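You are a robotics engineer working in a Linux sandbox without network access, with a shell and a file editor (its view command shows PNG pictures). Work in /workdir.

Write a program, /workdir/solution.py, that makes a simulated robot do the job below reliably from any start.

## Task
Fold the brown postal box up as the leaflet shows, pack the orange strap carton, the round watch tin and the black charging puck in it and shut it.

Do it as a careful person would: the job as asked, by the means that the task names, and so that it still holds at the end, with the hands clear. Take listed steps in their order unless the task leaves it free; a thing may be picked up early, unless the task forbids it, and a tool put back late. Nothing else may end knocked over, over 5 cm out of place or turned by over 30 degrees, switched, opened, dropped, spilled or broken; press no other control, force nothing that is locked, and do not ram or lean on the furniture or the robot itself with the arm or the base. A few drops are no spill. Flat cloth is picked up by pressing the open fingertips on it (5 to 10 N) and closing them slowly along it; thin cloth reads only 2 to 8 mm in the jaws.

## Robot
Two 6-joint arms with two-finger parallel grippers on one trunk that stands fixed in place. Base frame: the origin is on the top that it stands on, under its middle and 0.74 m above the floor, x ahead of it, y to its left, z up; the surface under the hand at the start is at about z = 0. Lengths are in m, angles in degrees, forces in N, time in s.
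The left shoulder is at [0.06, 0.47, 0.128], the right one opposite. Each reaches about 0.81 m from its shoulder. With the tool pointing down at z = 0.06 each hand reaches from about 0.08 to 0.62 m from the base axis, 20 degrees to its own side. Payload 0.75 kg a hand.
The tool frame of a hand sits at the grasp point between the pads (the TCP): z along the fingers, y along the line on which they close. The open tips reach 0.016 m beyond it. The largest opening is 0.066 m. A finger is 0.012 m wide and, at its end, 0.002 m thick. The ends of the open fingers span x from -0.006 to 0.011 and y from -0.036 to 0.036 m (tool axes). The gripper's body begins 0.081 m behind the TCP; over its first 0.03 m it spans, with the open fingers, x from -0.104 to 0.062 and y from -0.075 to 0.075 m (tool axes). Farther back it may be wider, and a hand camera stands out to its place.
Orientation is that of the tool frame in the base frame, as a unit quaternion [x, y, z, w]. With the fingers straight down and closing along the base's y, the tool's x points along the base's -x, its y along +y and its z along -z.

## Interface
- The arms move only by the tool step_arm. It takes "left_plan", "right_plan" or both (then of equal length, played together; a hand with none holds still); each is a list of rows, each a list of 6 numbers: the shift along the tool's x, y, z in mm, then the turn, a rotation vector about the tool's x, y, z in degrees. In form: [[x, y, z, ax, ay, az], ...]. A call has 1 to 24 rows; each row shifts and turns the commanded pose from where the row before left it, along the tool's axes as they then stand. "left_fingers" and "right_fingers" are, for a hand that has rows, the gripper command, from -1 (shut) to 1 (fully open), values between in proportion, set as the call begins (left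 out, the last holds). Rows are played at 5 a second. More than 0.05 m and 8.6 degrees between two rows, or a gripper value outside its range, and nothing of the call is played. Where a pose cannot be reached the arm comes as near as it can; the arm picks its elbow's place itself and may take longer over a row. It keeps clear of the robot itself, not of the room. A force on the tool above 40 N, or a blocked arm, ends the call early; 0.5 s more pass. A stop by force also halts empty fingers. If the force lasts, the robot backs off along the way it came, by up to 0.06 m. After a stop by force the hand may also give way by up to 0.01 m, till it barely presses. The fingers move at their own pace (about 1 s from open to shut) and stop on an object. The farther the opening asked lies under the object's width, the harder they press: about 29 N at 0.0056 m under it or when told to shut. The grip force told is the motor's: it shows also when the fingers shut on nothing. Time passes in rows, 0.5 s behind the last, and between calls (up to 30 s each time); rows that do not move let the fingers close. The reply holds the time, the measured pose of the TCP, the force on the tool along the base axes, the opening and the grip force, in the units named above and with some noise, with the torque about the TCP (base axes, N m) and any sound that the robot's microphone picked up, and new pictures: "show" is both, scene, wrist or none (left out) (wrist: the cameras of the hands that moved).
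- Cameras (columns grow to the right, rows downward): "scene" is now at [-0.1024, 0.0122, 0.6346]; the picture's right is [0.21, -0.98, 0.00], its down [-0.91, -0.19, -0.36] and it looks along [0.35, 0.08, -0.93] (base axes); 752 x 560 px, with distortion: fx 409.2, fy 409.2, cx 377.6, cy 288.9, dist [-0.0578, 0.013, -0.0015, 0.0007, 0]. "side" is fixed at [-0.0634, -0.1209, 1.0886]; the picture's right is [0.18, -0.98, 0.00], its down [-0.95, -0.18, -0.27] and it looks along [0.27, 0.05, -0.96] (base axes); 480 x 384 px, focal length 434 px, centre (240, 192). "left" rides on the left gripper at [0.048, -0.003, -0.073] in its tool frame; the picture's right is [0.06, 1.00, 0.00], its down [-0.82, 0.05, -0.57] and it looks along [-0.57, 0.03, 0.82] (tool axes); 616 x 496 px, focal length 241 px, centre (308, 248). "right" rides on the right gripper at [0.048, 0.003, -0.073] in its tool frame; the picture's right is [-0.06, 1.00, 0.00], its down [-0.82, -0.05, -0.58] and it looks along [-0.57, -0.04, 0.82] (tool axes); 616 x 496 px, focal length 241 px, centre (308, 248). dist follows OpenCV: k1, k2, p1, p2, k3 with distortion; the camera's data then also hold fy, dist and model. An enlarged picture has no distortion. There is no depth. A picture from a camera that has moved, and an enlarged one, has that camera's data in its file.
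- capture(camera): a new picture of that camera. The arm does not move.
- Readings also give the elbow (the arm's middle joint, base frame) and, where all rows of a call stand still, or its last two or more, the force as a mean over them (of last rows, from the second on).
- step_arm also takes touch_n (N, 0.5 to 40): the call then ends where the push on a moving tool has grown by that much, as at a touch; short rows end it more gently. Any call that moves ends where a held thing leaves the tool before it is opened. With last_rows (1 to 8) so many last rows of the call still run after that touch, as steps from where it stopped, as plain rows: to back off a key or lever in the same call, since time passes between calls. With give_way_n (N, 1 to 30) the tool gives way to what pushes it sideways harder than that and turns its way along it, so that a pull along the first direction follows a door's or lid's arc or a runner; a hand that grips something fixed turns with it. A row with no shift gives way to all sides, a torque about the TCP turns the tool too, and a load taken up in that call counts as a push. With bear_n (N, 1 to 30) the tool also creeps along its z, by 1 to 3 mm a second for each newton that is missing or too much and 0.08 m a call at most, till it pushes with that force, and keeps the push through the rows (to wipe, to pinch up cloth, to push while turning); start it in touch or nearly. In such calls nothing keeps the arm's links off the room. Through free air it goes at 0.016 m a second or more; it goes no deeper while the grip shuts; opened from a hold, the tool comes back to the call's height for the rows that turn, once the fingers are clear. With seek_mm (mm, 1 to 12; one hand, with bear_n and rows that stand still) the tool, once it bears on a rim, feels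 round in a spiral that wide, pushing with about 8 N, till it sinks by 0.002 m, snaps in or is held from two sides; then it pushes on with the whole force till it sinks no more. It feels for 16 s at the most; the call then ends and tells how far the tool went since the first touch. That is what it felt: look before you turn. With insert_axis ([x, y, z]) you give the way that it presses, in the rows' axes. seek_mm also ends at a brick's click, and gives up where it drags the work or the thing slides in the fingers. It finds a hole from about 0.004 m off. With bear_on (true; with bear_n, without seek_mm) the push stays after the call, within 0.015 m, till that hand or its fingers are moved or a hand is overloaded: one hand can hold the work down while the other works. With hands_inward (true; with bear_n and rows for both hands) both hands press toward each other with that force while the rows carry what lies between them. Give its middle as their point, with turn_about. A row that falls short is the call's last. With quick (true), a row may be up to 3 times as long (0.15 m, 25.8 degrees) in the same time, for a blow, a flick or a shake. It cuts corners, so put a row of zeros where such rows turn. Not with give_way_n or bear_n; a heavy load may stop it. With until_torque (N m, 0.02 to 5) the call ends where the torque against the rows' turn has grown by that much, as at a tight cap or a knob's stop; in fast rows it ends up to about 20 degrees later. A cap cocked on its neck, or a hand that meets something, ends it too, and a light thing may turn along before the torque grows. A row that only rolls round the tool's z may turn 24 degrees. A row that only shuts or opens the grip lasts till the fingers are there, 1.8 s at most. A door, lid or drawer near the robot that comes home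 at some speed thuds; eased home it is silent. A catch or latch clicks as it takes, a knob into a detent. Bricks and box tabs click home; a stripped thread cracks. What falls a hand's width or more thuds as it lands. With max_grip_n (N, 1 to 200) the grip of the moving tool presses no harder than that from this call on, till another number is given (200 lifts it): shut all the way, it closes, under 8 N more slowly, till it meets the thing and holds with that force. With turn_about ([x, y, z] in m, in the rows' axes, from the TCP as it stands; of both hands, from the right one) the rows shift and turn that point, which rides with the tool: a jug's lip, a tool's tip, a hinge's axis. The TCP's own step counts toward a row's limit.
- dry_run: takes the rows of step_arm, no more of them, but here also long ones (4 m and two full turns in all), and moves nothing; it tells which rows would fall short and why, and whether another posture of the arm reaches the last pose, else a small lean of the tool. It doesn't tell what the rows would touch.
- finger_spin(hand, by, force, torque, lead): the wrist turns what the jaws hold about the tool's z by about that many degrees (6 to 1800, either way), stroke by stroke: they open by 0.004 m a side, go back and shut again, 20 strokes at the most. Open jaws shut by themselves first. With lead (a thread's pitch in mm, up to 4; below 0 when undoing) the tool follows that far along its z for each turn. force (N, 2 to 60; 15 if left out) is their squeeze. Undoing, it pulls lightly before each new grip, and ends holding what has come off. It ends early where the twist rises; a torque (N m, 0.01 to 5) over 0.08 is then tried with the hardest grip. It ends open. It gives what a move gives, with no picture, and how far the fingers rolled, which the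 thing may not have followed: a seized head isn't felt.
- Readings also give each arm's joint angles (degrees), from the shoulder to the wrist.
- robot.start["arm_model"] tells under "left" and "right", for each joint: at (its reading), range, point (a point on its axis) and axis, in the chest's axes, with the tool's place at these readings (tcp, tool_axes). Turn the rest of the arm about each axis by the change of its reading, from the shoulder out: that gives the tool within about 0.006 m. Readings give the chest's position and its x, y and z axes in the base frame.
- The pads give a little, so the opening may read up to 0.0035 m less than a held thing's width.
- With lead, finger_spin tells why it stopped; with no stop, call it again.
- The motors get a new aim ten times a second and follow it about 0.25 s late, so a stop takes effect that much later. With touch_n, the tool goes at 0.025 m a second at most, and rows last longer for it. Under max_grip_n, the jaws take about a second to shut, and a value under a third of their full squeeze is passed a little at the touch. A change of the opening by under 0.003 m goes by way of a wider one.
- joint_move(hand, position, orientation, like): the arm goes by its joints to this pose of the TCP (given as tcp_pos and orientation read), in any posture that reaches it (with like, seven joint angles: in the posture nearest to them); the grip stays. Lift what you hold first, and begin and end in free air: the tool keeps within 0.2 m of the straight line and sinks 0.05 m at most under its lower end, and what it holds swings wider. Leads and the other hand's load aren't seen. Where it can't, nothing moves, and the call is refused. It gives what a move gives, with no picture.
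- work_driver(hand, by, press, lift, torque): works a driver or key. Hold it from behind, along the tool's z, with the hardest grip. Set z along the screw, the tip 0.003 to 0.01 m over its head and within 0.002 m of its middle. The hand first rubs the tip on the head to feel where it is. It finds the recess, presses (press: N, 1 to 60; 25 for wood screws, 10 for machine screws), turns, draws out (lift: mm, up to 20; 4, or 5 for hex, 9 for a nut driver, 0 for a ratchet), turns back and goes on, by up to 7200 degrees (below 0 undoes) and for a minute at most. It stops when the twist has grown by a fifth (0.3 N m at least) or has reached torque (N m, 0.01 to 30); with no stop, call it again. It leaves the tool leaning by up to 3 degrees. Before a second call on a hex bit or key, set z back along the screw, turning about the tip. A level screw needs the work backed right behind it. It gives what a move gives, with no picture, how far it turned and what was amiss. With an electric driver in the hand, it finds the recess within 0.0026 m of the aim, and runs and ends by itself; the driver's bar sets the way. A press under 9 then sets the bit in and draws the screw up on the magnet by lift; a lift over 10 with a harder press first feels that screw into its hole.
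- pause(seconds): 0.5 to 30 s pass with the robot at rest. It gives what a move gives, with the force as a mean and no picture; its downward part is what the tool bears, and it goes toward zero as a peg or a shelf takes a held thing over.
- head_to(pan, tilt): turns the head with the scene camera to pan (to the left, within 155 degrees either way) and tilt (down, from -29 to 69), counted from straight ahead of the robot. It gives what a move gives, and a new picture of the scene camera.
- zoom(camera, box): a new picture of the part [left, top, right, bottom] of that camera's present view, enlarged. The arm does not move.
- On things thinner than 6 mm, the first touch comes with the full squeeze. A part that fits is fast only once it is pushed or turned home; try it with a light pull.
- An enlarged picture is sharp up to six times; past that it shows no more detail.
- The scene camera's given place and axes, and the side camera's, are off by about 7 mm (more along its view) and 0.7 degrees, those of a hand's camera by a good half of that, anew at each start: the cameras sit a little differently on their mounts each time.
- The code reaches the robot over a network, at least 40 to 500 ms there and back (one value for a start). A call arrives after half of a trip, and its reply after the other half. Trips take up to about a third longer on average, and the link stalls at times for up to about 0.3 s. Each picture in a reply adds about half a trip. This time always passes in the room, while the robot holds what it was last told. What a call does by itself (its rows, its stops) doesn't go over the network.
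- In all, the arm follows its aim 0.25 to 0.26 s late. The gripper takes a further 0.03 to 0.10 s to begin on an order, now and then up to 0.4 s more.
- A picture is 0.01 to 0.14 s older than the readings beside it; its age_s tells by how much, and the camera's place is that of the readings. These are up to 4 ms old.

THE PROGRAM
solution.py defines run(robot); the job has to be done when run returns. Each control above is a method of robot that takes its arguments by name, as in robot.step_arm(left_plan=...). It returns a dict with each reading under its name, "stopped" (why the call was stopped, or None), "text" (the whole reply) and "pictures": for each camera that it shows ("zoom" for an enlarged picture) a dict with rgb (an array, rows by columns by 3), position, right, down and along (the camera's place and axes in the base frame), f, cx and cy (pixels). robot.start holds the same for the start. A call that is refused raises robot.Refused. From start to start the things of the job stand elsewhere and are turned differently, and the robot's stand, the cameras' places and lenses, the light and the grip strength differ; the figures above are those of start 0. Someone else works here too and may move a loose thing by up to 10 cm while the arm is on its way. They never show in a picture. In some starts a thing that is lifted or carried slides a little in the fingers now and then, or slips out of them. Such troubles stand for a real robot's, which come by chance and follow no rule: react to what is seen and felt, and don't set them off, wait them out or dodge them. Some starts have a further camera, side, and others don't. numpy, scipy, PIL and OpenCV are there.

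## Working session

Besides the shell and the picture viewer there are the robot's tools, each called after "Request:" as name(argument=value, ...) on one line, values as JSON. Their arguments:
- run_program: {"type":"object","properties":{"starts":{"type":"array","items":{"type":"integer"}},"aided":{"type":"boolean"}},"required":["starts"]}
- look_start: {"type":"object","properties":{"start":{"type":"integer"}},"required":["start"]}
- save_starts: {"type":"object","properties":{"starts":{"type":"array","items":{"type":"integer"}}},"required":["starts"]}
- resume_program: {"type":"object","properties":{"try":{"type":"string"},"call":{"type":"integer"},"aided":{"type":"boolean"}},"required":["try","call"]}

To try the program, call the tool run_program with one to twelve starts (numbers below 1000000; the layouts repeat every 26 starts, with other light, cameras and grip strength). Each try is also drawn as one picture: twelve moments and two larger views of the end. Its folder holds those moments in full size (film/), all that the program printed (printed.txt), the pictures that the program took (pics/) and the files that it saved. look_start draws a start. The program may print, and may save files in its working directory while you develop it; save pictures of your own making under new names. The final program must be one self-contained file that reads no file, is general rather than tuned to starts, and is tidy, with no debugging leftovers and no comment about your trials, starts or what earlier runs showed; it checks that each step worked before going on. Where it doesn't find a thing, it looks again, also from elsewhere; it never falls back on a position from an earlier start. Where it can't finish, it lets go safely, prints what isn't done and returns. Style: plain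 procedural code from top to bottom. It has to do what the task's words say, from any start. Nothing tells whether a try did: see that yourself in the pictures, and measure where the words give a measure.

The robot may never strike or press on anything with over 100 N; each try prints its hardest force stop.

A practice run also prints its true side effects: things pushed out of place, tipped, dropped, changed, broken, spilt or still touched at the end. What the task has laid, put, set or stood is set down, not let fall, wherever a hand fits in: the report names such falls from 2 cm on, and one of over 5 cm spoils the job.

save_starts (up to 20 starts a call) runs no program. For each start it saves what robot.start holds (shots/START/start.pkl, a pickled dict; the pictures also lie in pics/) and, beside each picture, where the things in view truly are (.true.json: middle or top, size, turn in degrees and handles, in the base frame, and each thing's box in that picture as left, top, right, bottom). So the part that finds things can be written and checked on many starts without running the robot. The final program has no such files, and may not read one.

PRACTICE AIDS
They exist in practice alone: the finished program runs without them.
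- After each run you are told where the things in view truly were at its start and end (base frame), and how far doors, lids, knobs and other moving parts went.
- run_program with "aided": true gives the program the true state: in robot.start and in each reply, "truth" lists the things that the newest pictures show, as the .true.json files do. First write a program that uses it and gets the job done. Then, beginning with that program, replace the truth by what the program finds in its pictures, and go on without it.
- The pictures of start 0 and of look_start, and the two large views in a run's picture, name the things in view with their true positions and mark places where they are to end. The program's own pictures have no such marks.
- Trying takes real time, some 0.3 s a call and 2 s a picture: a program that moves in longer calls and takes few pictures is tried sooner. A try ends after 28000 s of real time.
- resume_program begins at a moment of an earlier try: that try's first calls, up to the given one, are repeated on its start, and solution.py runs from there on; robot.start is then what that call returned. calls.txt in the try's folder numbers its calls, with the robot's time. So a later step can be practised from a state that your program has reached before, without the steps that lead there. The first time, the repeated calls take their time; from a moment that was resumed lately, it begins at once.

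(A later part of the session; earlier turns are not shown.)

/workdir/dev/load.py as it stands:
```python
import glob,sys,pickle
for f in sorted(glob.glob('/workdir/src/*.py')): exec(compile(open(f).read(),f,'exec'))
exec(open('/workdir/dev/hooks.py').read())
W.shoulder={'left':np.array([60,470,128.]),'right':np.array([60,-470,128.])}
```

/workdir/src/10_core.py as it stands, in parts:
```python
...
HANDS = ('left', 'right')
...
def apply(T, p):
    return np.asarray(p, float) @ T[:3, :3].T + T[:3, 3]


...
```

```bash
cd /workdir; cat src/30_box.py src/60_shut.py; cat dev/hooks.py build.py dev/forces.py
```

```text
# ---------------------------------------------------------------- the box's model

def mirrored(half):
    return half + [(-x, y) for x, y in half[::-1]]


def make_panels():
    """Each panel's parent, a point on its hinge, the way it extends from there, and its outline when flat."""
    panels = {
        'floor': (None, None, None, mirrored([(86.5, -71.5), (86.5, 71.5)])),
        'front': ('floor', (0, -71.5), -Y, mirrored([(87.8, -119.7), (87.8, -71.5)])),
        'top': ('front', (0, -119.7), -Y, mirrored([(84, -126.5), (84, -119.7)])),
        'inner': ('top', (0, -126.5), -Y, mirrored([(80.6, -172.3), (84, -126.5)])),
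        'back': ('floor', (0, 71.5), Y, mirrored([(86.4, 71.5), (86.4, 119.5)])),
        'lid': ('back', (0, 119.5), Y, mirrored([(82, 119.5), (82, 252.6)])),
        'flap': ('lid', (0, 252.6), Y, mirrored([(77, 252.6), (65.1, 291.6)]))}
    for s in (-1, 1):
        for name, parent, hinge, way, outline in [
                ('side', 'floor', (86.5, 0), s * X, [(86.5, -68.3), (134.3, -68.3), (134.3, 68.3), (86.5, 68.3)]),
                ('front ear', ('side', s), (86.5, -68.3), -Y, [(89.7, -68.3)] + HALF_OUTLINE[1]),
                ('back ear', ('side', s), (86.5, 68.3), Y, HALF_OUTLINE[3] + [(89.7, 68.3)]),
                ('wing', 'lid', (81.7, 200), s * X, [(81.7, 126)] + HALF_OUTLINE[4][:8])]:
            panels[name, s] = (parent, (s * hinge[0], hinge[1]), way, [(s * x, y) for x, y in outline])
    return panels


PANELS = make_panels()
# a frame on each hinge of the flat box: the panel lies along -x and folds up about y
HINGES = {name: pose([*point, THICK / 2], np.stack([-way, np.cross(way, Z), Z], 1))
          for name, (parent, point, way, _) in PANELS.items() if parent}
TABS = [[(s * x, y) for x, y in HALF_OUTLINE[0][1:5]] for s in (-1, 1)]
SLABS = [(name, np.array([[x, y, z] for z in (0, THICK) for x, y in outline]))
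         for name, outline in [(name, panel[3]) for name, panel in PANELS.items()] + [('inner', tab) for tab in TABS]]


@lru_cache(maxsize=999)
def hinge_turn(name, angle):
    return HINGES[name] @ pose([0, 0, 0], Ry(angle)) @ inv(HINGES[name])


def folded(name, angles):
    """What takes a panel's points from their flat places to their folded ones, in the box frame."""
    return np.eye(4) if name == 'floor' else folded(PANELS[name][0], angles) @ hinge_turn(name, angles[name])


def hinge_frame(name):
    """The hinge's frame as it now stands in the base frame, fixed to the panel's parent."""
    return W.box @ folded(PANELS[name][0], W.angle) @ HINGES[name]


def width_of(name):
    """From a panel's hinge to its free edge; the wall top counts as one with the inner wall."""
    outline = np.array([[x, y, 0] for x, y in PANELS['inner' if name == 'top' else name][3]])
    return -apply(inv(HINGES[name]), outline)[:, 0].min()


# ---------------------------------------------------------------- following the box with the head camera

def zoom_on(points, margin):
    """An enlarged picture of these points from the head camera, with the camera's calibrated pose."""
    uv, (height, width) = pixels(W.scene, apply(inv(W.head), points)), W.scene['rgb'].shape[:2]
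    box = np.clip(np.r_[uv.min(0) - margin, uv.max(0) + margin], 0, [width, height] * 2)
    picture = W.robot.zoom(camera='scene', box=[int(v) for v in box])['pictures']['zoom']
    return picture, W.head @ inv(camera_pose(W.scene)) @ camera_pose(picture)


def card_maps(picture):
    """How much warmer than the table each pixel is; and a vote from -1 for the table to 1 for card, lit or not."""
    rgb = cv2.GaussianBlur(picture['rgb'].astype(np.float32), (0, 0), .8)
    ratio = np.log((rgb[..., 0] + 6) / (rgb[..., 2] + 6))
    table = np.percentile(ratio[rgb.mean(2) > .6 * np.median(rgb)], 15)
    card = np.median(ratio[ratio > min(table + .3, ratio.max() - .01)])
    return rgb[..., 0] - np.exp(table) * rgb[..., 2], np.clip((ratio - table) / (card - table) * 3 - 1.5, -1, 1)


def silhouette(picture, T, angles):
    """The pixels that the box covers, when T is its pose in the camera's frame."""
    mask = np.zeros(picture['rgb'].shape[:2], np.uint8)
    for name, corners in SLABS:
        uv = pixels(picture, apply(T @ folded(name, angles), corners))
        cv2.fillConvexPoly(mask, cv2.convexHull(np.round(uv * 16).astype(np.int32)), 1, shift=4)
    return mask


def slab_edges():
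    """For each slab, points on the rims of both its faces, and the rim's direction at each."""
    edges = []
    for name, corners in SLABS:
        rims = [points_along(np.vstack([face, face[:1]]), 3) for face in np.split(corners, 2)]
        points, along = (np.vstack([rim[i].reshape(-1, 3) for rim in rims]) for i in (0, 1))
        edges.append((name, np.stack([points, points + along])))
    return edges


EDGES = slab_edges()


def rim_pixels(picture, T, angles):
    return pixels(picture, np.hstack([apply(T @ folded(name, angles), points) for name, points in EDGES]))


def fit_outline(picture, camera, maps, box, angles, free, reaches):
    """The box's pose and free angles that lay its silhouette on the card's edges; and the share that agrees."""
    warmth, vote = maps
    for reach in reaches:
        T = inv(camera) @ box
        mask, (uv, ahead) = silhouette(picture, T, angles), rim_pixels(picture, T, angles)
        normal = (ahead - uv)[:, ::-1] * [1, -1] / (np.linalg.norm(ahead - uv, axis=1)[:, None] + 1e-9)
        inside = [sample(mask.astype(float), uv + normal * step) for step in (-1.6, 1.6)]
        normal *= np.sign(inside[0] - inside[1])[:, None]
        rim = (abs(inside[0] - inside[1]) > .8) & (uv.min(1) > reach + 5) & (mask.shape[::-1] - uv > reach + 5).all(1)
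        if rim.sum() < 60:
            return box, angles, 0
        steps = np.arange(-reach - 5, reach + 5.1, .5)
        lines = uv[rim, None] + normal[rim, None] * steps[:, None]
        warm, card = sample(warmth, lines), sample(vote, lines)
        step_down = (card[:, 4:-16] > 0) & (card[:, 17:-3] < 0)
        slope = (warm[:, 8:-12] - warm[:, 12:-8]) / np.maximum(warm[:, 4:-16], 8)
        place, found = strongest(steps[10:-10], slope, step_down, .15)
        used = np.flatnonzero(rim)[found]
        hits = uv[used] + normal[used] * place[found, None]

        def state(x):
            return box @ flat_pose(*x[:3]), angles | {name: angles[name] + change for name, change in zip(free, x[3:])}

        def misfit(x):
            moved, bent = state(x)
            across = ((rim_pixels(picture, inv(camera) @ moved, bent)[0, used] - hits) * normal[used]).sum(1)
            return np.r_[across, .1 * x]
        fit = least_squares(misfit, np.zeros(3 + len(free)), loss='cauchy', f_scale=max(.5, reach / 5))
        box, angles = state(fit.x)
    return box, angles, (abs(fit.fun[:len(used)]) < 1.6 * picture['f'] / T[2, 3]).sum() / rim.sum()


def by_cut_edge(picture, vote, T, angles, name, low, high):
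    """The angle at which the dark cut edge of an upright panel is seen; against other card it has no silhouette."""
    light = np.log(picture['rgb'].mean(2).astype(np.float32) + 10)
    dark = cv2.GaussianBlur(cv2.morphologyEx(light, cv2.MORPH_BLACKHAT, np.ones((5, 5))) * (vote > -.5), (0, 0), 1)
    outline = np.array(PANELS[name][3])
    edge = outline[abs(outline[:, 0]) > abs(outline[:, 0]).max() - .5]
    points = np.c_[np.linspace(edge[0], edge[-1], 40)[6:-2], np.full(32, THICK / 2)]
    return max(range(low, high), key=lambda angle: np.mean(np.sqrt(sample(
        dark, pixels(picture, apply(T @ folded(name, angles | {name: angle}), points))))))


def track(picture, camera, box, angles, ranges):
    """Search for the box's pose and for the angles within their ranges, first by overlap and then by edges."""
    maps = card_maps(picture)

    def overlap(box, angles):
        return maps[1][silhouette(picture, inv(camera) @ box, angles) > 0].sum()

    def slide(box, steps):
        for step in steps:
            for _ in range(10):
                moves = [box @ flat_pose(*move) for move in step * np.vstack([np.zeros(3), np.eye(3), -np.eye(3)]) * [1, 1, .4]]
                best = np.argmax([overlap(moved, angles) for moved in moves])
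                box = moves[best]
                if best == 0:
                    break
        return box
    box, _, _ = fit_outline(picture, camera, maps, slide(box, (16, 8, 4, 2)), angles, [], (8, 4))
    if ranges:
        grid = product(*[np.linspace(*limits, 30 // len(ranges)) for limits in ranges.values()])
        angles = max((angles | dict(zip(ranges, values)) for values in grid), key=lambda bent: overlap(box, bent))
    box, angles, share = fit_outline(picture, camera, maps, slide(box, (4, 2)), angles, list(ranges), (8, 5, 3))
    for name, (low, high) in ranges.items():
        if name[0] in ('front ear', 'back ear') or name[0] in ('side', 'wing') and angles[name] > 55:
            low = low if 'ear' in name[0] else 50
            angles = angles | {name: by_cut_edge(picture, maps[1], inv(camera) @ box, angles, name, low, high)}
    return box, angles, share


def look(ranges=None):
    """Bring the box's pose up to date, and the angles that are named with the range in which they may lie."""
    for margin in (35, 60, 150, 60, 35):
        corners = np.vstack([apply(W.box @ folded(name, W.angle), corners) for name, corners in SLABS])
        box, angles, share = track(*zoom_on(corners, margin), W.box, W.angle, ranges or {})
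        moved = np.linalg.norm(box[:3, 3] - W.box[:3, 3])
        if share > .5:
            W.box, W.angle = box, angles
            if moved < 25:
                return
    raise Failed('the box does not look as it should')


# ---------------------------------------------------------------- shutting

def on_lid(back, lid, push, radius=88, tilt=45):
    """A waypoint with the fingertips on the lid's outer face, or, while the lid is low, the fingers under its end."""
    frame, R = folded('lid', {'back': back, 'lid': lid}), Ry(-15 * W.side) @ aim(away(W.back), tilt)
    if back + lid < 100 - tilt:
        under = 133 - radius
        return at(apply(frame, (0, 253.5, 0)), R, (-1.6 - .17 * under, 0, 16 - under), frame[:3, 2] * push)
    corner = CORNER if back + lid > 180 - tilt else (-1.6, 0, 16)
    return at(apply(frame, (0, 119.5 + radius, 0)), R, corner, frame[:3, 2] * push)


def on_ridge(tilt, height=0, force=(0, 0, 0), y=-67.5):
    return at((0, y, 51 + height), Ry(-15 * W.side) @ aim(away(W.front), tilt, 180), (-1.6, 0, 16), force)


def shut_lid():
    """One hand swings the lid over; the other holds the front wall, and its fingers guide the flap in like a shoehorn."""
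    hand, holder = W.back, W.front
    back, lid = W.angle['back'], W.angle['lid']
    start = on_lid(back - 7, lid, 0)
    above = SimpleNamespace(T=pose(W.box[:3, 1] * 30 + 90 * Z) @ start.T, point=start.point, force=start.force)
    beside = SimpleNamespace(T=pose(W.box[:3, 1] * 12) @ start.T, point=start.point, force=start.force)
    go({hand: [above, beside], holder: [on_ridge(45, 90), on_ridge(45, 10)]}, speed=25, spin=8, grip={hand: 0, holder: 0})
    settle(holder)
    go({holder: [on_ridge(45), on_ridge(45, 0, -23 * Z), on_ridge(45, 0, 5 * Y - 23 * Z)]}, speed=4)
    go({hand: [start] + [on_lid(b, lid, 2.5) for b in np.linspace(back, 89, 9)]}, speed=12)
    go({hand: [on_lid(89, a, 4) for a in np.linspace(lid, 35, 5)]}, speed=10)
    for a, radius in (44, 75), (52, 62), (60, 55):
        go({hand: [on_lid(89, a, 6, radius)]}, speed=4)
        trace(hand, 'lid%d' % a)
    for tilt, a, push in (45, 62, 9), (35, 61, 13), (25, 60, 13), (12, 62, 13), (12, 68, 15), (12, 74, 15):
        go({holder: [on_ridge(tilt, 0, 6 * Y - 20 * Z)], hand: [on_lid(89, a, push, 55)]}, speed=3, spin=3)
        trace(hand, 'tilt%d lid%d %s %s' % (tilt, a, W.reply[hand + '_wrist_force'], W.reply[holder + '_wrist_force']))
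    go({hand: [on_lid(89, 78, 7, 55)]}, speed=3)
    trace(hand, 'eased')
    go({holder: [on_ridge(12, 0, -6 * Z), on_ridge(15, 2, y=-72), on_ridge(25, 15, y=-90)]}, speed=4)
    rest(holder)
    trace(hand, 'free')
    for push in range(20):
        go({hand: [on_lid(89, 90, push, 55)]}, speed=2)
        trace(hand, 'push %.1f' % push)
        if miss(hand)[2] < .3:
            break
    play({hand: [[0.] * 6] * 40})
    lift_off(hand)

# ======== dev hooks
import pickle, time, base64, zlib, traceback
np.set_printoptions(precision=1, suppress=True, linewidth=190)
DEV=SimpleNamespace(fake=False,trace=False,n=0,pics=[],log=[],shots=[])
class Proxy:
    def __init__(s,r): s._r=r
    def __getattr__(s,k):
        v=getattr(s._r,k)
        if k in ('start','Refused'): return v
        def f(**kw):
            DEV.n+=1; r=v(**kw)
            if k in ('step_arm','pause') and hasattr(W,'arm'): DEV.log.append(dict(n=DEV.n,r={a:b for a,b in r.items() if a not in ('pictures','truth')},arm={h:dict(cmd=a.command.copy(),q=a.q.copy(),way=a.way.copy(),bias=a.bias.copy(),offset=a.offset,goal=a.goal) for h,a in W.arm.items()}))
            if r.get('heard'): print('   HEARD',r['heard'],'call',DEV.n)
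            if r.get('stopped'): print('   STOP call',DEV.n,'t',r['time'],r['stopped'][:90],' < '.join('%s:%d'%(f.name,f.lineno) for f in traceback.extract_stack()[-4:-7:-1]))
            return r
        return f
SHORT={'left side':'L','right side':'R','left front ear':'Lf','right front ear':'Rf','left back ear':'Lb','right back ear':'Rb','front wall':'F','wall top':'T','inner wall':'I','back wall':'B','lid':'lid','lid flap':'flap','left lid wing':'Lw','right lid wing':'Rw'}
def truth(r,setB=False):
    if 'truth' not in r: return ''
    t={x['name']:x for x in r['truth']}; b=t.get('brown postal box'); s=''
    if b:
        B=flat_pose(b['centre'][0]*1000,b['centre'][1]*1000,b['yaw'])
        if not hasattr(W,'gauge'): W.gauge=W.box@inv(B)
        B=W.gauge@B; D=inv(W.box)@B
        if setB: W.box=B
        s='dbox %.0f,%.0f,%.0f%s '%(D[0,3],D[1,3],yaw_of(D),' TILT %s z%s'%(b['tilt'],b['centre'][2]) if b['tilt'] else '')
    return s+' '.join('%s=%.0f'%(v,t['brown postal box '+k]['now']) for k,v in SHORT.items() if 'brown postal box '+k in t and abs(t['brown postal box '+k]['now'])>.9)
def keep(im,tag):
    im=im[:,:,::-1].copy(); cv2.putText(im,tag,(10,30),0,1,(0,0,255),2); DEV.pics.append(im)
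def peek(tag='',c=(0,0,20),w=110,setB=False,show=True):
    if DEV.fake: return
    u,v=pixels(W.scene,apply(inv(W.head)@W.box,c)); w=w*W.scene['f']/400
    z=W.robot.zoom(camera='scene',box=[int(u-w),int(v-w*.75),int(u+w),int(v+w*.75)])
    print('   #',tag,truth(z,setB))
    DEV.shots.append(dict(tag=tag,p=z['pictures']['zoom'],cam=W.head,truth=z.get('truth'),box=W.box,reply={k:v for k,v in W.reply.items() if k!='pictures'},tools={h:true_pose(h) for h in HANDS}))
    if show: keep(z['pictures']['zoom']['rgb'],tag)
    return z
def tr(tag='',setB=False): peek(tag,setB=setB,show=False)
def hpeek(h,tag='',box=None):
    if DEV.fake: return
    z=W.robot.zoom(camera=h,box=box) if box else W.robot.capture(camera=h)
    p=z['pictures']['zoom' if box else h]; print('   #',tag,truth(z)); keep(p['rgb'],tag)
    DEV.shots.append(dict(tag=tag,p=p,cam=true_pose(h)@W.arm[h].mount,truth=z.get('truth'),box=W.box,tools={h:true_pose(h) for h in HANDS},reply={k:v for k,v in W.reply.items() if k!='pictures'}))
def tell(h,tag=''):
    g=W.arm[h].goal; T=true_pose(h)
    print(tag,h[0],W.reply['time'],'want',apply(inv(W.box)@g.T,g.point),'miss',miss(h),W.box[:3,:3].T@rotvec(T[:3,:3]@g.T[:3,:3].T),'F',W.box[:3,:3].T@W.reply[h+'_wrist_force'],'w %.1f g %.1f'%(opening(h),W.reply[h+'_finger_force']))
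NAMES={'left side':('side',-1),'right side':('side',1),'left front ear':('front ear',-1),'right front ear':('front ear',1),'left back ear':('back ear',-1),'right back ear':('back ear',1),'front wall':'front','wall top':'top','inner wall':'inner','back wall':'back','lid':'lid','lid flap':'flap','left lid wing':('wing',-1),'right lid wing':('wing',1)}
def angs(a): return ' '.join('%s=%.0f'%(SHORT[k],a[v]) for k,v in NAMES.items() if abs(a.get(v,0))>1.5)
def get_truth(show=None):
    """merged truth from a few zooms"""
    t={}; first=None
    for c,w in (((0,50,20),250),((0,-100,20),60),((0,210,40),70),((0,60,20),70),((60,-80,20),35),((-60,-80,20),35),((0,-120,30),30)):
        u,v=pixels(W.scene,apply(inv(W.head)@W.box,c)); w=w*W.scene['f']/400
        z=W.robot.zoom(camera='scene',box=[int(max(0,u-w)),int(max(0,v-w*.75)),int(min(752,u+w)),int(min(560,v+w*.75))])
        first=first or z
        t.update({x['name']:x for x in z.get('truth',[])})
        if all('brown postal box '+k in t for k in NAMES) and 'brown postal box' in t: break
    a={v:t['brown postal box '+k]['now'] for k,v in NAMES.items() if 'brown postal box '+k in t}
    b=t.get('brown postal box'); B=None
    if b:
        B=flat_pose(b['centre'][0]*1000,b['centre'][1]*1000,b['yaw'])
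        if not hasattr(W,'gauge'): W.gauge=W.box@inv(B)
        B=W.gauge@B
    return B,a,t,first
def tlook(tag='',show=True):
    if DEV.fake: return
    B,a,t,z=get_truth(); D=inv(W.box)@B
    DEV.shots.append(dict(tag=tag,p=z['pictures']['zoom'],cam=W.head,tbox=B,tang=dict(a),box=W.box,ang=dict(W.angle),tools={h:true_pose(h) for h in HANDS},truth=t))
    W.box=B; W.angle.update(a); b=t['brown postal box']
    print('LOOK',tag,W.reply['time'],'box %.0f,%.0f,%.0f moved %.0f,%.0f,%.0f'%(*B[:2,3],yaw_of(B)%360,*D[:2,3],yaw_of(D)),angs(a),'TILT %s'%b['tilt'] if b['tilt'] else '')
    if show: keep(z['pictures']['zoom']['rgb'],tag)
real_look=look; real_track=track
def track(picture,camera,box,angles,ranges):
    r=real_track(picture,camera,box,angles,ranges); DEV.last=(picture,camera,box,dict(angles),ranges,r); return r
def note(*a):
    if not DEV.fake: print(*['%.1f'%x if isinstance(x,float) else x for x in a])
def look(ranges=None,show=False):
    if DEV.fake: return
    before=W.box
    try: real_look(ranges)
    finally:
        p,cam,b0,a0,rg,(b1,a1,share)=DEV.last; D=inv(before)@W.box; s=''; rec=dict(tag='t%d'%W.reply['time'],p=p,cam=cam,box=b0,ang=a0,ranges=rg,fit=(b1,a1,share))
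        if DEV.aided:
            B,a,t,z=get_truth()
            if B is not None:
                E=inv(B)@W.box; rec.update(tbox=B,tang=dict(a))
                s='| err %.0f,%.0f,%.1f | true %s %s'%(*E[:2,3],yaw_of(E),' '.join('%s=%.0f'%(SHORT[k],a[v]) for k,v in NAMES.items() if v in a and (abs(a[v]-W.angle[v])>2.5 or v in (ranges or {}))),'TILT %s'%t['brown postal box']['tilt'] if t['brown postal box']['tilt'] else '')
        DEV.shots.append(rec)
        print('LOOK t%d'%W.reply['time'],'%.0f,%.0f,%.0f mv %.0f,%.0f,%.0f sh %.2f'%(*W.box[:2,3],yaw_of(W.box)%360,*D[:2,3],yaw_of(D),share),angs({k:W.angle[k] for k in ranges or {}}),s)
        if show or share<.5: keep(p['rgb'],rec['tag'])
def trace(h,tag,show=False):
    if DEV.fake or not DEV.trace: return
    z=W.robot.capture(camera=h)
    print(' ',tag,'miss',miss(h),'w %.0f'%opening(h),truth(z))
    if show: keep(z['pictures'][h]['rgb'],tag)
def sheet(name='sheet.jpg',cols=3,w=520):
    a=[cv2.resize(x,(w,w*3//4),interpolation=cv2.INTER_AREA) for x in DEV.pics]
    while len(a)%cols: a.append(a[0]*0)
    if a: cv2.imwrite(name,np.vstack([np.hstack(a[i:i+cols]) for i in range(0,len(a),cols)]))
def mark(name):
    if DEV.fake: return
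    W.reply=W.robot.pause(seconds=.5)
    d={k:v for k,v in vars(W).items() if k not in ('robot','reply')}
    if 'scene' in d: d['scene']=dict(d['scene'],rgb=np.zeros_like(d['scene']['rgb']))
    pickle.dump((DEV.n,d),open(f'state_{name}.pkl','wb')); print('== mark',name,'call',DEV.n,'t',W.reply['time'])
def dev_run(robot,main):
    import sys
    out=sys.stdout; sys.stdout=open('log.txt','w',buffering=1)
    try:
        robot=Proxy(robot); DEV.aided='truth' in robot.start
        if STATE:
            DEV.n,d=pickle.loads(zlib.decompress(base64.b64decode(STATE))); W.clicks=0; vars(W).update(d); W.robot=robot; W.reply=robot.start
        main(robot)
    except Exception as e:
        print('EXC',repr(e)[:250],' < '.join('%s:%d'%(f.name,f.lineno) for f in traceback.extract_tb(e.__traceback__)[:1:-1]))
        try: peek('end',w=170)
        except Exception: pass
    finally:
        sheet(); pickle.dump(DEV.shots,open('shots.pkl','wb')); pickle.dump(DEV.log,open('log.pkl','wb'))
        sys.stdout.close(); sys.stdout=out; print(open('log.txt').read().strip().split('\n')[-1][:300])

def dry(**k):
    if DEV.fake:
        for n,v in k.items(): W.angle[NAMES[{b:a for a,b in SHORT.items()}[n]]]=v
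def st(h,name,tag):
    if DEV.fake or not DEV.trace: return 0
    z=W.robot.capture(camera=h); t={x['name']:x for x in z.get('truth',[])}; k='brown postal box '+{b:a for a,b in NAMES.items()}[name]
    a=t[k]['now'] if k in t else None
    F=W.box@HINGES[name]; T=inv(F)@true_pose(h); w=opening(h); p=sorted([apply(T,(3.5,s*w/2,16)) for s in (-1,1)],key=lambda p:p[0])
    print('  ',tag,'a',a,'phi %.1f'%np.degrees(np.arctan2(-T[0,2],-T[2,2])),'Fz',W.reply[h+'_wrist_force'][2],'in',p[1],'out',p[0][::2],'w %.1f g %.1f'%(w,W.reply[h+'_finger_force']),' '.join(x for x in truth(z).split() if x[0] not in 'LR'))
    return a

def steps(robot,a=0,b=99):
    DEV.aided=getattr(DEV,'aided',False) or bool(STATE)
    if a==0: wake(robot)
    for i,(what,f) in enumerate(STEPS):
        if a<=i<b: f(); mark('%d'%(i+1))

def _logged(f):
    def g(*a,**k):
        if not DEV.fake: print('>',f.__name__,*[x for x in a if not isinstance(x,(np.ndarray,dict))],'call',DEV.n)
        return f(*a,**k)
    return g
for _n in 'pry_up crease twist_ear raise_front curl_top roll_in seat_tabs raise_back twist_wing twist_flap shut_lid pack let_go'.split(): globals()[_n]=_logged(globals()[_n])
"""build.py exp.py [state.pkl]  -> solution.py (dev);  build.py final -> clean"""
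import sys,glob,base64,zlib,pickle
src=''.join(open(f).read() for f in sorted(glob.glob('src/*.py')))
if sys.argv[1]=='final': out=src.rstrip()+'\n'
else:
    st=''
    if len(sys.argv)>2:
        raw=open(sys.argv[2],'rb').read(); st=base64.b64encode(zlib.compress(raw)).decode(); print('resume call',pickle.loads(raw)[0])
    out=src+open('dev/hooks.py').read()+f'\nSTATE={st!r}\n'+open(sys.argv[1]).read()+'\ndef run(robot): dev_run(robot,main)\n'
compile(out,'s','exec'); open('solution.py','w').write(out)
exec(open('/workdir/dev/load.py').read())
L=pickle.load(open(sys.argv[1]+'/log.pkl','rb'))
a,b=(int(x) for x in sys.argv[2:4]) if len(sys.argv)>2 else (0,1e9)
for e in L:
    if a<=e['n']<=b:
        r=e['r']; print(e['n'],r['time'],*['%s F%s ff%s p%s w%.0f'%(h[0],np.array(r[h+'_wrist_force']).round().astype(int),e['arm'][h]['goal'].force.round().astype(int),(np.array(r[h+'_tcp_pos'])*1000).round().astype(int),r[h+'_width']*1000) for h in HANDS],(r['stopped'] or '')[:50])
```

```bash
cd /workdir; cat runs/053_start1/log.txt | cut -c1-220
```

```text
== mark 1 call 25 t 45.8
LOOK t69 143,-84,180 mv -8,2,0 sh 0.70  | err 0,0,0.0 | true  
> pry_up right ('side', -1) 0 0 call 42
LOOK t121 137,-82,177 mv 7,-2,-3 sh 0.69 L=29 | err -0,1,0.3 | true L=27 
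> crease right ('side', -1) 138 0 call 69
LOOK t156 140,-80,177 mv -3,-2,0 sh 0.66 L=81 | err 0,1,0.3 | true L=81 
LOOK t184 183,-82,178 mv 5,-0,1 sh 0.76  | err -0,0,0.5 | true  
> pry_up right ('side', 1) -32 0 call 103
LOOK t232 187,-79,179 mv -3,-3,1 sh 0.74 R=30 | err -0,-0,-0.0 | true R=27 
> crease right ('side', 1) 138 -32 call 127
LOOK t268 189,-79,177 mv -2,-0,-2 sh 0.79 R=81 | err 0,1,0.5 | true R=81 
== mark 2 call 145 t 275.4
> twist_ear left ('front ear', -1) 148 call 147
> twist_ear left ('front ear', 1) 148 call 156
LOOK t353 189,-80,178 mv 0,1,0 sh 0.79 Lf=86 Rf=88 | err -0,0,0.5 | true  
== mark 3 call 179 t 360.0
> pry_up right inner 0 0 call 179
LOOK t412 189,-88,178 mv -0,9,0 sh 0.78 I=20 | err -0,1,0.0 | true I=22 
> pry_up right inner 0 1 call 208
LOOK t455 189,-92,178 mv -0,4,-0 sh 0.83 I=41 | err -0,1,-0.2 | true I=40 
> raise_front call 228
LOOK t507 189,-92,178 mv -0,-0,-0 sh 0.76 F=45 | err -0,1,0.6 | true  
== mark 4 call 256 t 514.5
> curl_top call 256
LOOK t550 190,-102,178 mv -1,10,0 sh 0.76 F=13 T=55 | err -0,1,0.6 | true  
> roll_in call 277
   STOP call 298 t 603.1 stopped in row 4 (left hand): the held thing left the tool; the commanded pose is now the  squeeze:890 < roll_in:973 < g:1590
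the arm was stopped in row 4 (left hand): the held thing left the tool; the commanded pose is now the measured one
LOOK t623 188,-105,177 mv 1,3,-0 sh 0.83 F=89 | err 0,1,0.4 | true T=73 
> seat_tabs call 313
   HEARD click, click call 316
LOOK t651 188,-104,177 mv 0,-0,0 sh 0.75  | err 0,1,0.4 | true T=88 
== mark 5 call 329 t 658.9
> twist_ear right ('back ear', -1) 148 call 333
> twist_ear right ('back ear', 1) 148 call 343
LOOK t742 187,-105,178 mv 2,1,1 sh 0.72 Lb=87 Rb=86 | err -0,1,0.2 | true Lb=86 Rb=86 
== mark 6 call 366 t 749.3
   STOP call 369 t 759.4 stopped in row 5 (right hand): the force on the tool passed its limit at 40 N (the reading slide_box:767 < lift_edge:1409 < bring:1341
Letting go to try again: the arm was stopped in row 5 (right hand): the force on the tool passed its limit at 40 N (the readings are from after the stop); the commanded pose is now the measured one
> let_go call 369
LOOK t771 183,-94,179 mv -25,106,-1 sh 0.80  | err -0,1,-0.1 | true flap=1 
   STOP call 386 t 787.3 stopped in row 4 (right hand): the force on the tool passed its limit at 40 N (the reading slide_box:767 < lift_edge:1409 < bring:1341
Letting go to try again: the arm was stopped in row 4 (right hand): the force on the tool passed its limit at 40 N (the readings are from after the stop); the commanded pose is now the measured one
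> let_go call 386
LOOK t798 180,-86,179 mv -22,98,-1 sh 0.81  | err 0,1,0.3 | true flap=1 
   STOP call 403 t 815.1 stopped in row 4 (right hand): the force on the tool passed its limit at 40 N (the reading slide_box:767 < lift_edge:1409 < bring:1341
Letting go to try again: the arm was stopped in row 4 (right hand): the force on the tool passed its limit at 40 N (the readings are from after the stop); the commanded pose is now the measured one
> let_go call 403
LOOK t826 178,-80,180 mv -20,92,-0 sh 0.79  | err 0,1,-0.1 | true flap=1 
   STOP call 420 t 842.4 stopped in row 4 (right hand): the force on the tool passed its limit at 40 N (the reading slide_box:767 < lift_edge:1409 < bring:1341
Letting go to try again: the arm was stopped in row 4 (right hand): the force on the tool passed its limit at 40 N (the readings are from after the stop); the commanded pose is now the measured one
> let_go call 420
LOOK t853 176,-72,180 mv -18,84,0 sh 0.75  | err -0,1,0.3 | true flap=1 
   STOP call 437 t 870.7 stopped in row 8 (right hand): the force on the tool passed its limit at 40 N (the reading slide_box:767 < lift_edge:1409 < bring:1341
Letting go to try again: the arm was stopped in row 8 (right hand): the force on the tool passed its limit at 40 N (the readings are from after the stop); the commanded pose is now the measured one
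> let_go call 437
LOOK t881 169,-46,181 mv -11,58,1 sh 0.74  | err -0,1,0.7 | true flap=1 
EXC Failed('the panel flap stays at 0 degrees') bring:1347 < fold_back_wall:1411 < steps:1585
   # end dbox 0,-1,-1 L=90 Lf=90 Lb=85 Rb=85 T=89
```

```bash
cd /workdir; tail -22 runs/053_start13/log.txt | cut -c1-260; for s in 6 16 19; do echo == $s; grep -n -E "STOP|EXC|Letting|mark 10" runs/053_start$s/log.txt | cut -c1-220; done
```

```text
   HEARD click, click call 387
LOOK t587 186,-101,180 mv 0,-1,0 sh 0.60  | err -0,-1,0.8 | true T=90 
== mark 5 call 400 t 589.4
> twist_ear right ('back ear', -1) 148 call 405
> twist_ear right ('back ear', 1) 148 call 414
LOOK t661 186,-101,179 mv 0,0,-0 sh 0.54 Lb=85 Rb=85 | err 0,-1,0.5 | true Lb=86 Rb=86 
== mark 6 call 437 t 663.4
   STOP call 440 t 672.0 stopped in row 4 (right hand): the force on the tool passed its limit at 40 N (the reading slide_box:767 < lift_edge:1409 < bring:1341
Letting go to try again: the arm was stopped in row 4 (right hand): the force on the tool passed its limit at 40 N (the readings are from after the stop); the commanded pose is now the measured one
> let_go call 440
LOOK t681 184,-97,180 mv -26,109,-0 sh 0.69 flap=-3 | err 0,1,-0.1 | true flap=0 
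LOOK t703 160,3,181 mv -2,9,1 sh 0.74  | err 0,2,0.6 | true flap=1 
> pry_up right flap 0 1 call 471
LOOK t744 162,10,181 mv -2,-8,-0 sh 0.73 flap=29 | err 0,1,0.3 | true flap=27 
> raise_back call 500
LOOK t793 162,10,181 mv 0,-0,0 sh 0.78 lid=2 flap=26 | err 0,1,0.4 | true B=0 lid=-0 flap=27 
> raise_back call 527
LOOK t842 162,11,181 mv 0,-0,0 sh 0.74 flap=27 | err 0,2,0.4 | true B=0 lid=-0 flap=27 
> raise_back call 555
LOOK t891 162,11,181 mv 0,-1,0 sh 0.74 flap=27 | err 1,1,0.5 | true B=0 lid=-0 flap=27 
EXC Failed('the panel back stays at -1 degrees') bring:1347 < fold_back_wall:1412 < steps:1585
   # end dbox -1,-1,-1 Lf=90 Rf=90 F=89 T=90 I=89 flap=27
== 6
42:   STOP call 449 t 751.3 stopped in row 6 (left hand): the force on the tool passed its limit at 47 N (the readings raise_back:1019 < g:1590 < <lambda>:1412
43:Letting go to try again: the arm was stopped in row 6 (left hand): the force on the tool passed its limit at 47 N (the readings are from after the stop); the commanded pose is now the measured one
90:== mark 10 call 723 t 1174.4
== 16
12:   STOP call 178 t 268.2 stopped in row 6 (right hand): the held thing left the tool; the commanded pose is now the pry_up:816 < g:1590 < step:1365
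13:Letting go to try again: the arm was stopped in row 6 (right hand): the held thing left the tool; the commanded pose is now the measured one
38:   STOP call 428 t 713.7 stopped in row 4 (left hand): the held thing left the tool; the commanded pose is now the  squeeze:890 < roll_in:973 < g:1590
40:   STOP call 429 t 714.6 stopped in row 1 (left hand): the held thing left the tool; the commanded pose is now the  squeeze:890 < roll_in:973 < g:1590
51:   STOP call 504 t 858.5 stopped in row 4 (right hand): the force on the tool passed its limit at 40 N (the reading slide_box:767 < lift_edge:1409 < bring:1341
52:Letting go to try again: the arm was stopped in row 4 (right hand): the force on the tool passed its limit at 40 N (the readings are from after the stop); the commanded pose is now the measured one
55:   STOP call 521 t 882.0 stopped in row 5 (right hand): the force on the tool passed its limit at 40 N (the reading slide_box:767 < lift_edge:1409 < bring:1341
56:Letting go to try again: the arm was stopped in row 5 (right hand): the force on the tool passed its limit at 40 N (the readings are from after the stop); the commanded pose is now the measured one
59:   STOP call 538 t 906.2 stopped in row 10 (right hand): the force on the tool passed its limit at 40 N (the readin slide_box:767 < lift_edge:1409 < bring:1341
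60:Letting go to try again: the arm was stopped in row 10 (right hand): the force on the tool passed its limit at 40 N (the readings are from after the stop); the commanded pose is now the measured one
110:== mark 10 call 868 t 1436.0
== 19
85:== mark 10 call 708 t 1074.4
```

```bash
cd /workdir; python3 dev/forces.py runs/053_start1 366 370; echo; python3 dev/forces.py runs/053_start13 437 456;  echo; python3 dev/forces.py runs/053_start13 500 515; echo; python3 dev/forces.py runs/053_start6 440 450; sed -n 1015,1021p runs/053_start6/solution.py; sed -n 36,56p runs/053_start6/log.txt | cut -c1-200
```

```text
366 749.3 l F[2 0 2] ff[0 0 0] p[242 401 242] w44 r F[-1 -2  1] ff[0 0 0] p[ 239 -394  244] w24 
367 754.8 l F[-1 13  3] ff[0 0 0] p[196 -88  26] w50 r F[  4 -14   4] ff[0 0 0] p[ 190 -249   30] w50 
368 757.6 l F[-1 14 18] ff[  0   0 -18] p[196 -87  19] w50 r F[  1 -15  21] ff[  0   0 -18] p[ 190 -247   21] w50 
369 759.4 l F[-3 12  1] ff[ -1   6 -18] p[192 -76  22] w50 r F[ 1  8 -1] ff[ -1   6 -18] p[ 189 -237   21] w50 stopped in row 5 (right hand): the force on the to
370 761.4 l F[-1  3 -5] ff[0 0 0] p[194 -82  34] w50 r F[-2  0 -4] ff[0 0 0] p[ 190 -237   25] w50 

437 663.4 l F[ 0 -1  4] ff[0 0 0] p[226 393 244] w44 r F[2 0 2] ff[0 0 0] p[ 226 -397  243] w24 
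438 668.4 l F[ 0 14  3] ff[0 0 0] p[193 -74  29] w50 r F[  3 -17   6] ff[0 0 0] p[ 186 -258   30] w50 
439 670.8 l F[ 0 12 20] ff[  0   0 -18] p[192 -74  21] w50 r F[  0 -18  14] ff[  0   0 -18] p[ 186 -256   19] w50 
440 672.0 l F[-3 15  1] ff[ -1   6 -18] p[192 -68  22] w50 r F[2 3 1] ff[ -1   6 -18] p[ 185 -250   20] w50 stopped in row 4 (right hand): the force on the to
441 673.6 l F[ 2  0 -5] ff[0 0 0] p[195 -73  32] w50 r F[ 1  1 -6] ff[0 0 0] p[ 188 -250   24] w50 
442 675.4 l F[ 0  1 -5] ff[0 0 0] p[193 -68  70] w50 r F[-1  0 -5] ff[0 0 0] p[ 187 -253   58] w50 
443 680.0 l F[-1 -2 -6] ff[0 0 0] p[228 390 243] w50 r F[-4 -1 -6] ff[0 0 0] p[ 227 -400  249] w50 
455 687.8 l F[ 0 11  4] ff[0 0 0] p[189 -72  31] w50 r F[  3 -14   5] ff[0 0 0] p[ 184 -255   29] w50 
456 690.2 l F[-1 12 20] ff[  0   0 -18] p[189 -72  21] w50 r F[  1 -14  23] ff[  0   0 -18] p[ 184 -254   19] w50 

501 749.3 l F[0 0 0] ff[0 0 0] p[226 392 241] w50 r F[2 1 4] ff[0 0 0] p[ 166 -289   52] w31 
502 750.5 l F[-1  0  0] ff[0 0 0] p[226 392 241] w50 r F[1 0 4] ff[0 0 0] p[ 166 -289   52] w31 
503 751.7 l F[0 1 0] ff[0 0 0] p[226 392 241] w50 r F[0 0 4] ff[0 0 0] p[ 166 -289   51] w31 
504 752.9 l F[-1  0  0] ff[0 0 0] p[226 392 241] w50 r F[1 0 3] ff[0 0 0] p[ 166 -289   51] w31 
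505 757.2 l F[ 0 -1  3] ff[0 0 0] p[191   6  34] w44 r F[0 0 3] ff[0 0 0] p[ 166 -290   51] w31 
506 760.0 l F[ 2 -8 19] ff[  0   0 -23] p[193   7  22] w44 r F[ 0 -1  2] ff[0 0 0] p[ 165 -290   50] w31 
507 760.8 l F[ 1 -7 18] ff[  0   0 -23] p[193   7  22] w44 r F[ 1 -1  3] ff[0 0 0] p[ 165 -290   50] w31 
508 762.9 l F[ 1 -8 18] ff[  0   0 -23] p[193   7  22] w44 r F[-1 -6 -2] ff[ 0  0 -6] p[ 166 -276   56] w0 
509 768.3 l F[ 1 -7 19] ff[  0   0 -23] p[193   8  22] w44 r F[ 0 -7 -4] ff[0 0 2] p[ 164 -132  233] w0 
510 773.7 l F[ 0 -5 19] ff[  0   0 -23] p[193   8  22] w44 r F[ 0 -8 -4] ff[0 0 2] p[163 -71 243] w0 
511 774.9 l F[ 1 -5 19] ff[  0   0 -23] p[193   8  22] w44 r F[ 0 -9 -4] ff[0 0 2] p[163 -71 243] w0 
512 778.2 l F[ 1 -6 18] ff[  0   0 -23] p[193   8  22] w44 r F[-1  5  3] ff[ 0 -1  2] p[ 167 -184  212] w0 
513 780.0 l F[ 1 -6 18] ff[  0   0 -23] p[193   8  22] w44 r F[3 4 2] ff[ 0 -1  2] p[ 169 -184  212] w40 
514 781.6 l F[ 0 -5 18] ff[  0   0 -23] p[193   8  22] w44 r F[-2  2 -5] ff[0 0 0] p[ 166 -215  261] w40 
515 784.5 l F[ 1 -4 19] ff[  0   0 -23] p[193   8  22] w44 r F[0 1 3] ff[0 0 0] p[ 230 -405  273] w40 

444 739.4 l F[ 0 -1  4] ff[0 0 0] p[157 274  54] w31 r F[0 0 0] ff[0 0 0] p[ 231 -396  242] w50 
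445 740.7 l F[-2 -3  2] ff[0 0 0] p[159 276  53] w31 r F[-1  0  0] ff[0 0 0] p[ 231 -396  242] w50 
446 745.2 l F[-2 -2  1] ff[0 0 0] p[159 277  52] w31 r F[1 0 3] ff[0 0 0] p[190 -11  33] w44 
447 748.1 l F[-1 -2  1] ff[0 0 0] p[159 277  52] w31 r F[ 1  4 19] ff[  0   0 -23] p[190 -10  21] w44 
448 749.6 l F[ 0 -1  4] ff[0 0 0] p[157 266  24] w31 r F[ 1  4 20] ff[  0   0 -23] p[190 -10  21] w44 
449 751.3 l F[ 2 -9  5] ff[ 0  0 -6] p[158 251  36] w2 r F[0 1 2] ff[  0   0 -23] p[190 -10  22] w44 stopped in row 6 (left hand): the force on the too
450 753.0 l F[-2 -1 -5] ff[0 0 0] p[158 258  33] w14 r F[-1  1 -4] ff[0 0 0] p[195   2  52] w44 
    go({hand: [middle(90, -20, aside), middle(45, -20, aside)]}, speed=30, grip={hand: inner - outer})
    settle(hand, within=2)
    hold(W.front, (-30 * W.side, 4, THICK), 23)
    go({hand: [middle(15, -20, aside)]}, speed=8)
    go({hand: [middle(17, -20, 0, -6 * Z)]}, speed=4, grip={hand: 0}, wait=3)
    trace(hand, 'gripped', True)
    go({hand: [by_flap(back, max(0, 70 - .85 * back)) for back in range(0, 93, 7)]}, speed=12, wait=20)
== mark 6 call 380 t 645.1
LOOK t667 161,-4,360 mv 3,8,-0 sh 0.76  | err 1,1,-0.6 | true  
LOOK t687 158,-10,360 mv 0,2,-0 sh 0.77  | err -0,0,-0.3 | true  
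> pry_up left flap 0 0 call 413
LOOK t733 159,-15,360 mv 1,-5,-0 sh 0.78 flap=28 | err 1,1,-0.5 | true flap=28 
> raise_back call 443
   STOP call 449 t 751.3 stopped in row 6 (left hand): the force on the tool passed its limit at 47 N (the readings raise_back:1019 < g:1590 < <lambda>:1412
Letting go to try again: the arm was stopped in row 6 (left hand): the force on the tool passed its limit at 47 N (the readings are from after the stop); the commanded pose is now the measured one
> let_go call 449
LOOK t761 158,-19,0 mv -1,-3,1 sh 0.76 B=-2 lid=2 flap=30 | err -0,0,-0.6 | true B=-0 lid=0 flap=32 
> raise_back call 462
LOOK t810 159,-19,0 mv 0,-1,-0 sh 0.75 B=37 flap=11 | err 0,1,-0.9 | true B=37 lid=0 flap=10 
== mark 7 call 487 t 814.5
> twist_wing 1 153 call 489
LOOK t871 160,-22,1 mv 1,-2,1 sh 0.76 B=35 flap=-6 Rw=88 | err 0,1,-0.8 | true B=36 flap=-4 Rw=88 
> twist_wing -1 153 call 518
LOOK t933 160,-23,1 mv 1,-1,-0 sh 0.80 B=35 flap=-7 Lw=86 | err -0,0,-0.1 | true B=38 lid=-2 flap=-4 Lw=87 
> twist_flap 120 call 545
LOOK t988 160,-24,1 mv -1,-1,0 sh 0.78 B=29 lid=2 flap=69 | err 0,0,-0.1 | true B=31 lid=0 flap=69 
== mark 8 call 571 t 992.3
  locate strap carton 0.96 156.0 -253.0 64
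```

```bash
cd /workdir; cat dev/load.py; cat > dev/txt.py <<'EOF'
exec(open('/workdir/dev/load.py').read())
L=pickle.load(open(sys.argv[1]+'/log.pkl','rb'))
for e in L:
    if e['n'] in map(int,sys.argv[2:]):
        print(e['n'],e['r']['text'][:1200]); 
        for h in HANDS:
            a=e['arm'][h]; print(h,'cmd',a['cmd'][:3,3].round(1),'goal',apply(a['goal'].T,a['goal'].point).round(1),'q',a['q'].round(1),'off',a['offset'].round(1))
EOF
python3 dev/txt.py runs/053_start13 507 508; python3 dev/txt.py runs/053_start6 448 449;  python3 dev/txt.py runs/053_start1 369
```

```text
import glob,sys,pickle
for f in sorted(glob.glob('/workdir/src/*.py')): exec(compile(open(f).read(),f,'exec'))
exec(open('/workdir/dev/hooks.py').read())
W.shoulder={'left':np.array([60,470,128.]),'right':np.array([60,-470,128.])}
507 time: 760.8
left_tcp_pos: [0.1927, 0.0073, 0.0219]
left_orientation: [0.664, 0.719, -0.154, 0.135]
left_wrist_force: [0.9, -7.3, 18.1]
left_torque: [0.11, 0.07, 0.06]
left_width: 0.0436
left_finger_force: 0.4
left_joint angles: [70.6, 21.6, 0.0, 105.3, 15.6, 31.8, -26.6]
left_elbow: [0.115, 0.3139, 0.3851]
right_tcp_pos: [0.1654, -0.2898, 0.0505]
right_orientation: [0.053, 0.965, 0.159, 0.203]
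right_wrist_force: [0.8, -0.8, 3.4]
right_torque: [-0.06, 0.0, 0.03]
right_width: 0.031
right_finger_force: 0.1
right_joint angles: [79.1, -31.4, 0.0, 161.1, -38.3, 34.0, 114.4]
right_elbow: [0.0401, -0.5729, 0.415]
right hand out of reach, approached as far as the arm can: row 1 (row 1: the arm would meet the robot's body; short by 0.007 m and 0.0 degrees)
right joints allow a turn about the tool's z of: [20.0, -170.0]
chest position: [-0.0, 0.0, 0.128]
chest axes: [[1.0, 0.0, 0.0001], [0.0, 1.0, 0.0], [-0.0001, 0.0, 1.0]]
head pan, tilt: [0.0, 68.0]
stops so far: 1, the hardest at 40 N
left cmd [189.3  21.8   2.4] goal [192.2   6.7   3. ] q [-70.4  21.5 105.3 -15.8  32.   26.6] off [-0.9  0.5 -0.7  2.9  0.1  0.6]
right cmd [ 163.2 -280.3   18. ] goal [ 167.3 -264.7    9.3] q [ 80.2 -20.6 162.4 -55.5  26.6 135.3] off [ 1.2  0.3 -0.4 -2.1 -1.  -0.1]
508 time: 762.9
left_tcp_pos: [0.1927, 0.0074, 0.0219]
left_orientation: [0.664, 0.719, -0.154, 0.135]
left_wrist_force: [1.0, -7.5, 18.3]
left_mean force: [1.51, -6.97, 19.01]
left_torque: [0.06, 0.05, 0.04]
left_width: 0.0436
left_finger_force: 1.0
left_joint angles: [70.6, 21.6, 0.0, 105.3, 15.6, 31.8, -26.6]
left_elbow: [0.115, 0.3139, 0.3851]
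right_tcp_pos: [0.1662, -0.2755, 0.0565]
right_orientation: [0.059, 0.965, 0.156, 0.204]
right_wrist_force: [-0.8, -5.6, -2.2]
right_mean force: [-0.33, -5.45, -2.2]
right_torque: [0.13, 0.01, -0.02]
right_width: 0.0
right_finger_force: 24.5
right_joint angles: [80.2, -28.5, 0.0, 157.9, -38.2, 35.3, 115.8]
right_elbow: [0.0452, -0.559, 0.4201]
right joints allow a turn about the tool's z of: [60.0, -290.0]
chest position: [-0.0, 0.0, 0.128]
chest axes: [[1.0, 0.0, 0.0001], [0.0, 1.0, 0.0], [-0.0001, 0.0, 1.0]]
head pan, tilt: [0.0, 68.0]
stops so far: 1, the hardest at 40 N
left cmd [189.3  21.8   2.4] goal [192.2   6.7   3. ] q [-70.4  21.5 105.3 -15.8  32.   26.6] off [-0.9  0.5 -0.7  2.9  0.1  0.6]
right cmd [ 164.7 -262.5   27.7] goal [ 167.  -248.2   17.5] q [ 81.2 -19.1 158.8 -52.   28.3 132.1] off [ 1.2  0.3 -0.4 -2.1 -1.  -0.1]
448 time: 749.6
left_tcp_pos: [0.1572, 0.2662, 0.0245]
left_orientation: [-0.039, 0.961, -0.172, 0.212]
left_wrist_force: [0.1, -1.0, 3.9]
left_torque: [0.1, -0.04, 0.03]
left_width: 0.0307
left_finger_force: 0.1
left_joint angles: [84.6, -19.3, 0.0, 161.3, -57.5, 27.4, 139.0]
left_elbow: [0.056, 0.513, 0.431]
right_tcp_pos: [0.1901, -0.0102, 0.0211]
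right_orientation: [-0.679, 0.706, 0.146, 0.142]
right_wrist_force: [0.9, 4.1, 19.5]
right_torque: [-0.01, 0.14, 0.02]
right_width: 0.0436
right_finger_force: 0.1
right_joint angles: [71.2, 21.1, 0.0, 106.3, 14.1, 31.0, -27.4]
right_elbow: [0.1129, -0.3149, 0.386]
left joints allow a turn about the tool's z of: [200.0, -30.0]
chest position: [-0.0, 0.0001, 0.128]
chest axes: [[1.0, 0.0, 0.0001], [0.0, 1.0, 0.0], [-0.0001, 0.0, 1.0]]
head pan, tilt: [0.0, 68.0]
left cmd [157.  265.8  23.8] goal [160.9 260.3   9.2] q [ -84.5  -19.1  161.1   57.8   27.5 -139.3] off [-0.1  0.1  0.  -0.1 -0.   0.6]
right cmd [186.  -23.6   1.5] goal [189.1 -11.3   3. ] q [ 71.1  21.1 106.2  14.3  31.2 -27.4] off [ 0.3  0.1 -0.3 -0.8  0.5 -1. ]
449 time: 751.3
left_tcp_pos: [0.1581, 0.2514, 0.0361]
left_orientation: [-0.05, 0.959, -0.182, 0.213]
left_wrist_force: [1.7, -9.3, 5.1]
left_torque: [-0.19, 0.06, -0.08]
left_width: 0.002
left_finger_force: 30.8
left_joint angles: [85.2, -19.3, 0.0, 158.3, -54.8, 29.1, 137.3]
left_elbow: [0.056, 0.513, 0.431]
right_tcp_pos: [0.1905, -0.0104, 0.0215]
right_orientation: [-0.678, 0.707, 0.146, 0.142]
right_wrist_force: [-0.3, 0.8, 2.3]
right_torque: [-0.07, 0.03, 0.05]
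right_width: 0.0439
right_finger_force: 0.1
right_joint angles: [71.1, 21.0, 0.0, 106.3, 14.3, 31.1, -27.4]
right_elbow: [0.1132, -0.316, 0.3869]
left joints allow a turn about the tool's z of: [210.0, -30.0]
chest position: [-0.0, 0.0001, 0.128]
chest axes: [[1.0, 0.0, 0.0], [0.0, 1.0, 0.0], [0.0, 0.0, 1.0]]
head pan, tilt: [0.0, 68.0]
stops so far: 1, the hardest at 47 N
stopped in row 6 (left hand): the force on the tool passed its limit at 47 N (the readings are from after the stop); the commanded pose is now the measured one
left cmd [157.2 248.   32.6] goal [160.8 243.3  17.5] q [ -85.1  -17.7  157.4   54.3   29.  -135.8] off [-0.1  0.1  0.  -0.1 -0.   0.6]
right cmd [186.  -23.6   1.5] goal [189.1 -11.3   3. ] q [ 71.1  21.1 106.2  14.3  31.2 -27.4] off [ 0.3  0.1 -0.3 -0.8  0.5 -1. ]
369 time: 759.4
left_tcp_pos: [0.1925, -0.076, 0.0218]
left_orientation: [0.687, 0.707, -0.11, 0.131]
left_wrist_force: [-2.9, 11.9, 1.1]
left_torque: [-0.08, 0.01, -0.03]
left_width: 0.0499
left_finger_force: 0.1
left_joint angles: [75.3, 35.7, 0.0, 79.3, 4.2, 45.6, -15.5]
left_elbow: [0.117, 0.2542, 0.3372]
right_tcp_pos: [0.1886, -0.2366, 0.0214]
right_orientation: [-0.681, 0.73, 0.035, 0.051]
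right_wrist_force: [1.4, 7.5, -1.0]
right_torque: [-0.1, 0.02, -0.05]
right_width: 0.0499
right_finger_force: 0.1
right_joint angles: [59.5, -5.3, 0.0, 140.4, 3.5, 38.3, -29.2]
right_elbow: [0.0761, -0.4431, 0.432]
left joints allow a turn about the tool's z of: [160.0, -190.0]
right joints allow a turn about the tool's z of: [200.0, -140.0]
chest position: [-0.0001, 0.0, 0.1278]
chest axes: [[1.0, 0.0, 0.0], [0.0, 1.0, 0.0], [0.0, 0.0, 1.0]]
head pan, tilt: [0.0, 67.9]
stops so far: 1, the hardest at 40 N
stopped in row 5 (right hand): the force on the tool passed its limit at 40 N (the readings are from after the stop); the commanded pose is now the measured one
left cmd [162.1  46.7   3. ] goal [163.2  38.5   3. ] q [-74.9  18.4 109.9  -6.   32.8  17.2] off [ 0.4 -0.2 -0.3 -2.3  2.4  4.3]
right cmd [ 159.5 -127.8   18. ] goal [ 161.4 -144.6    3. ] q [ 72.    8.3 122.9   2.8  40.8 -18.1] off [ 0.  -0.   0.1 -0.1  2.3 -1.8]
```

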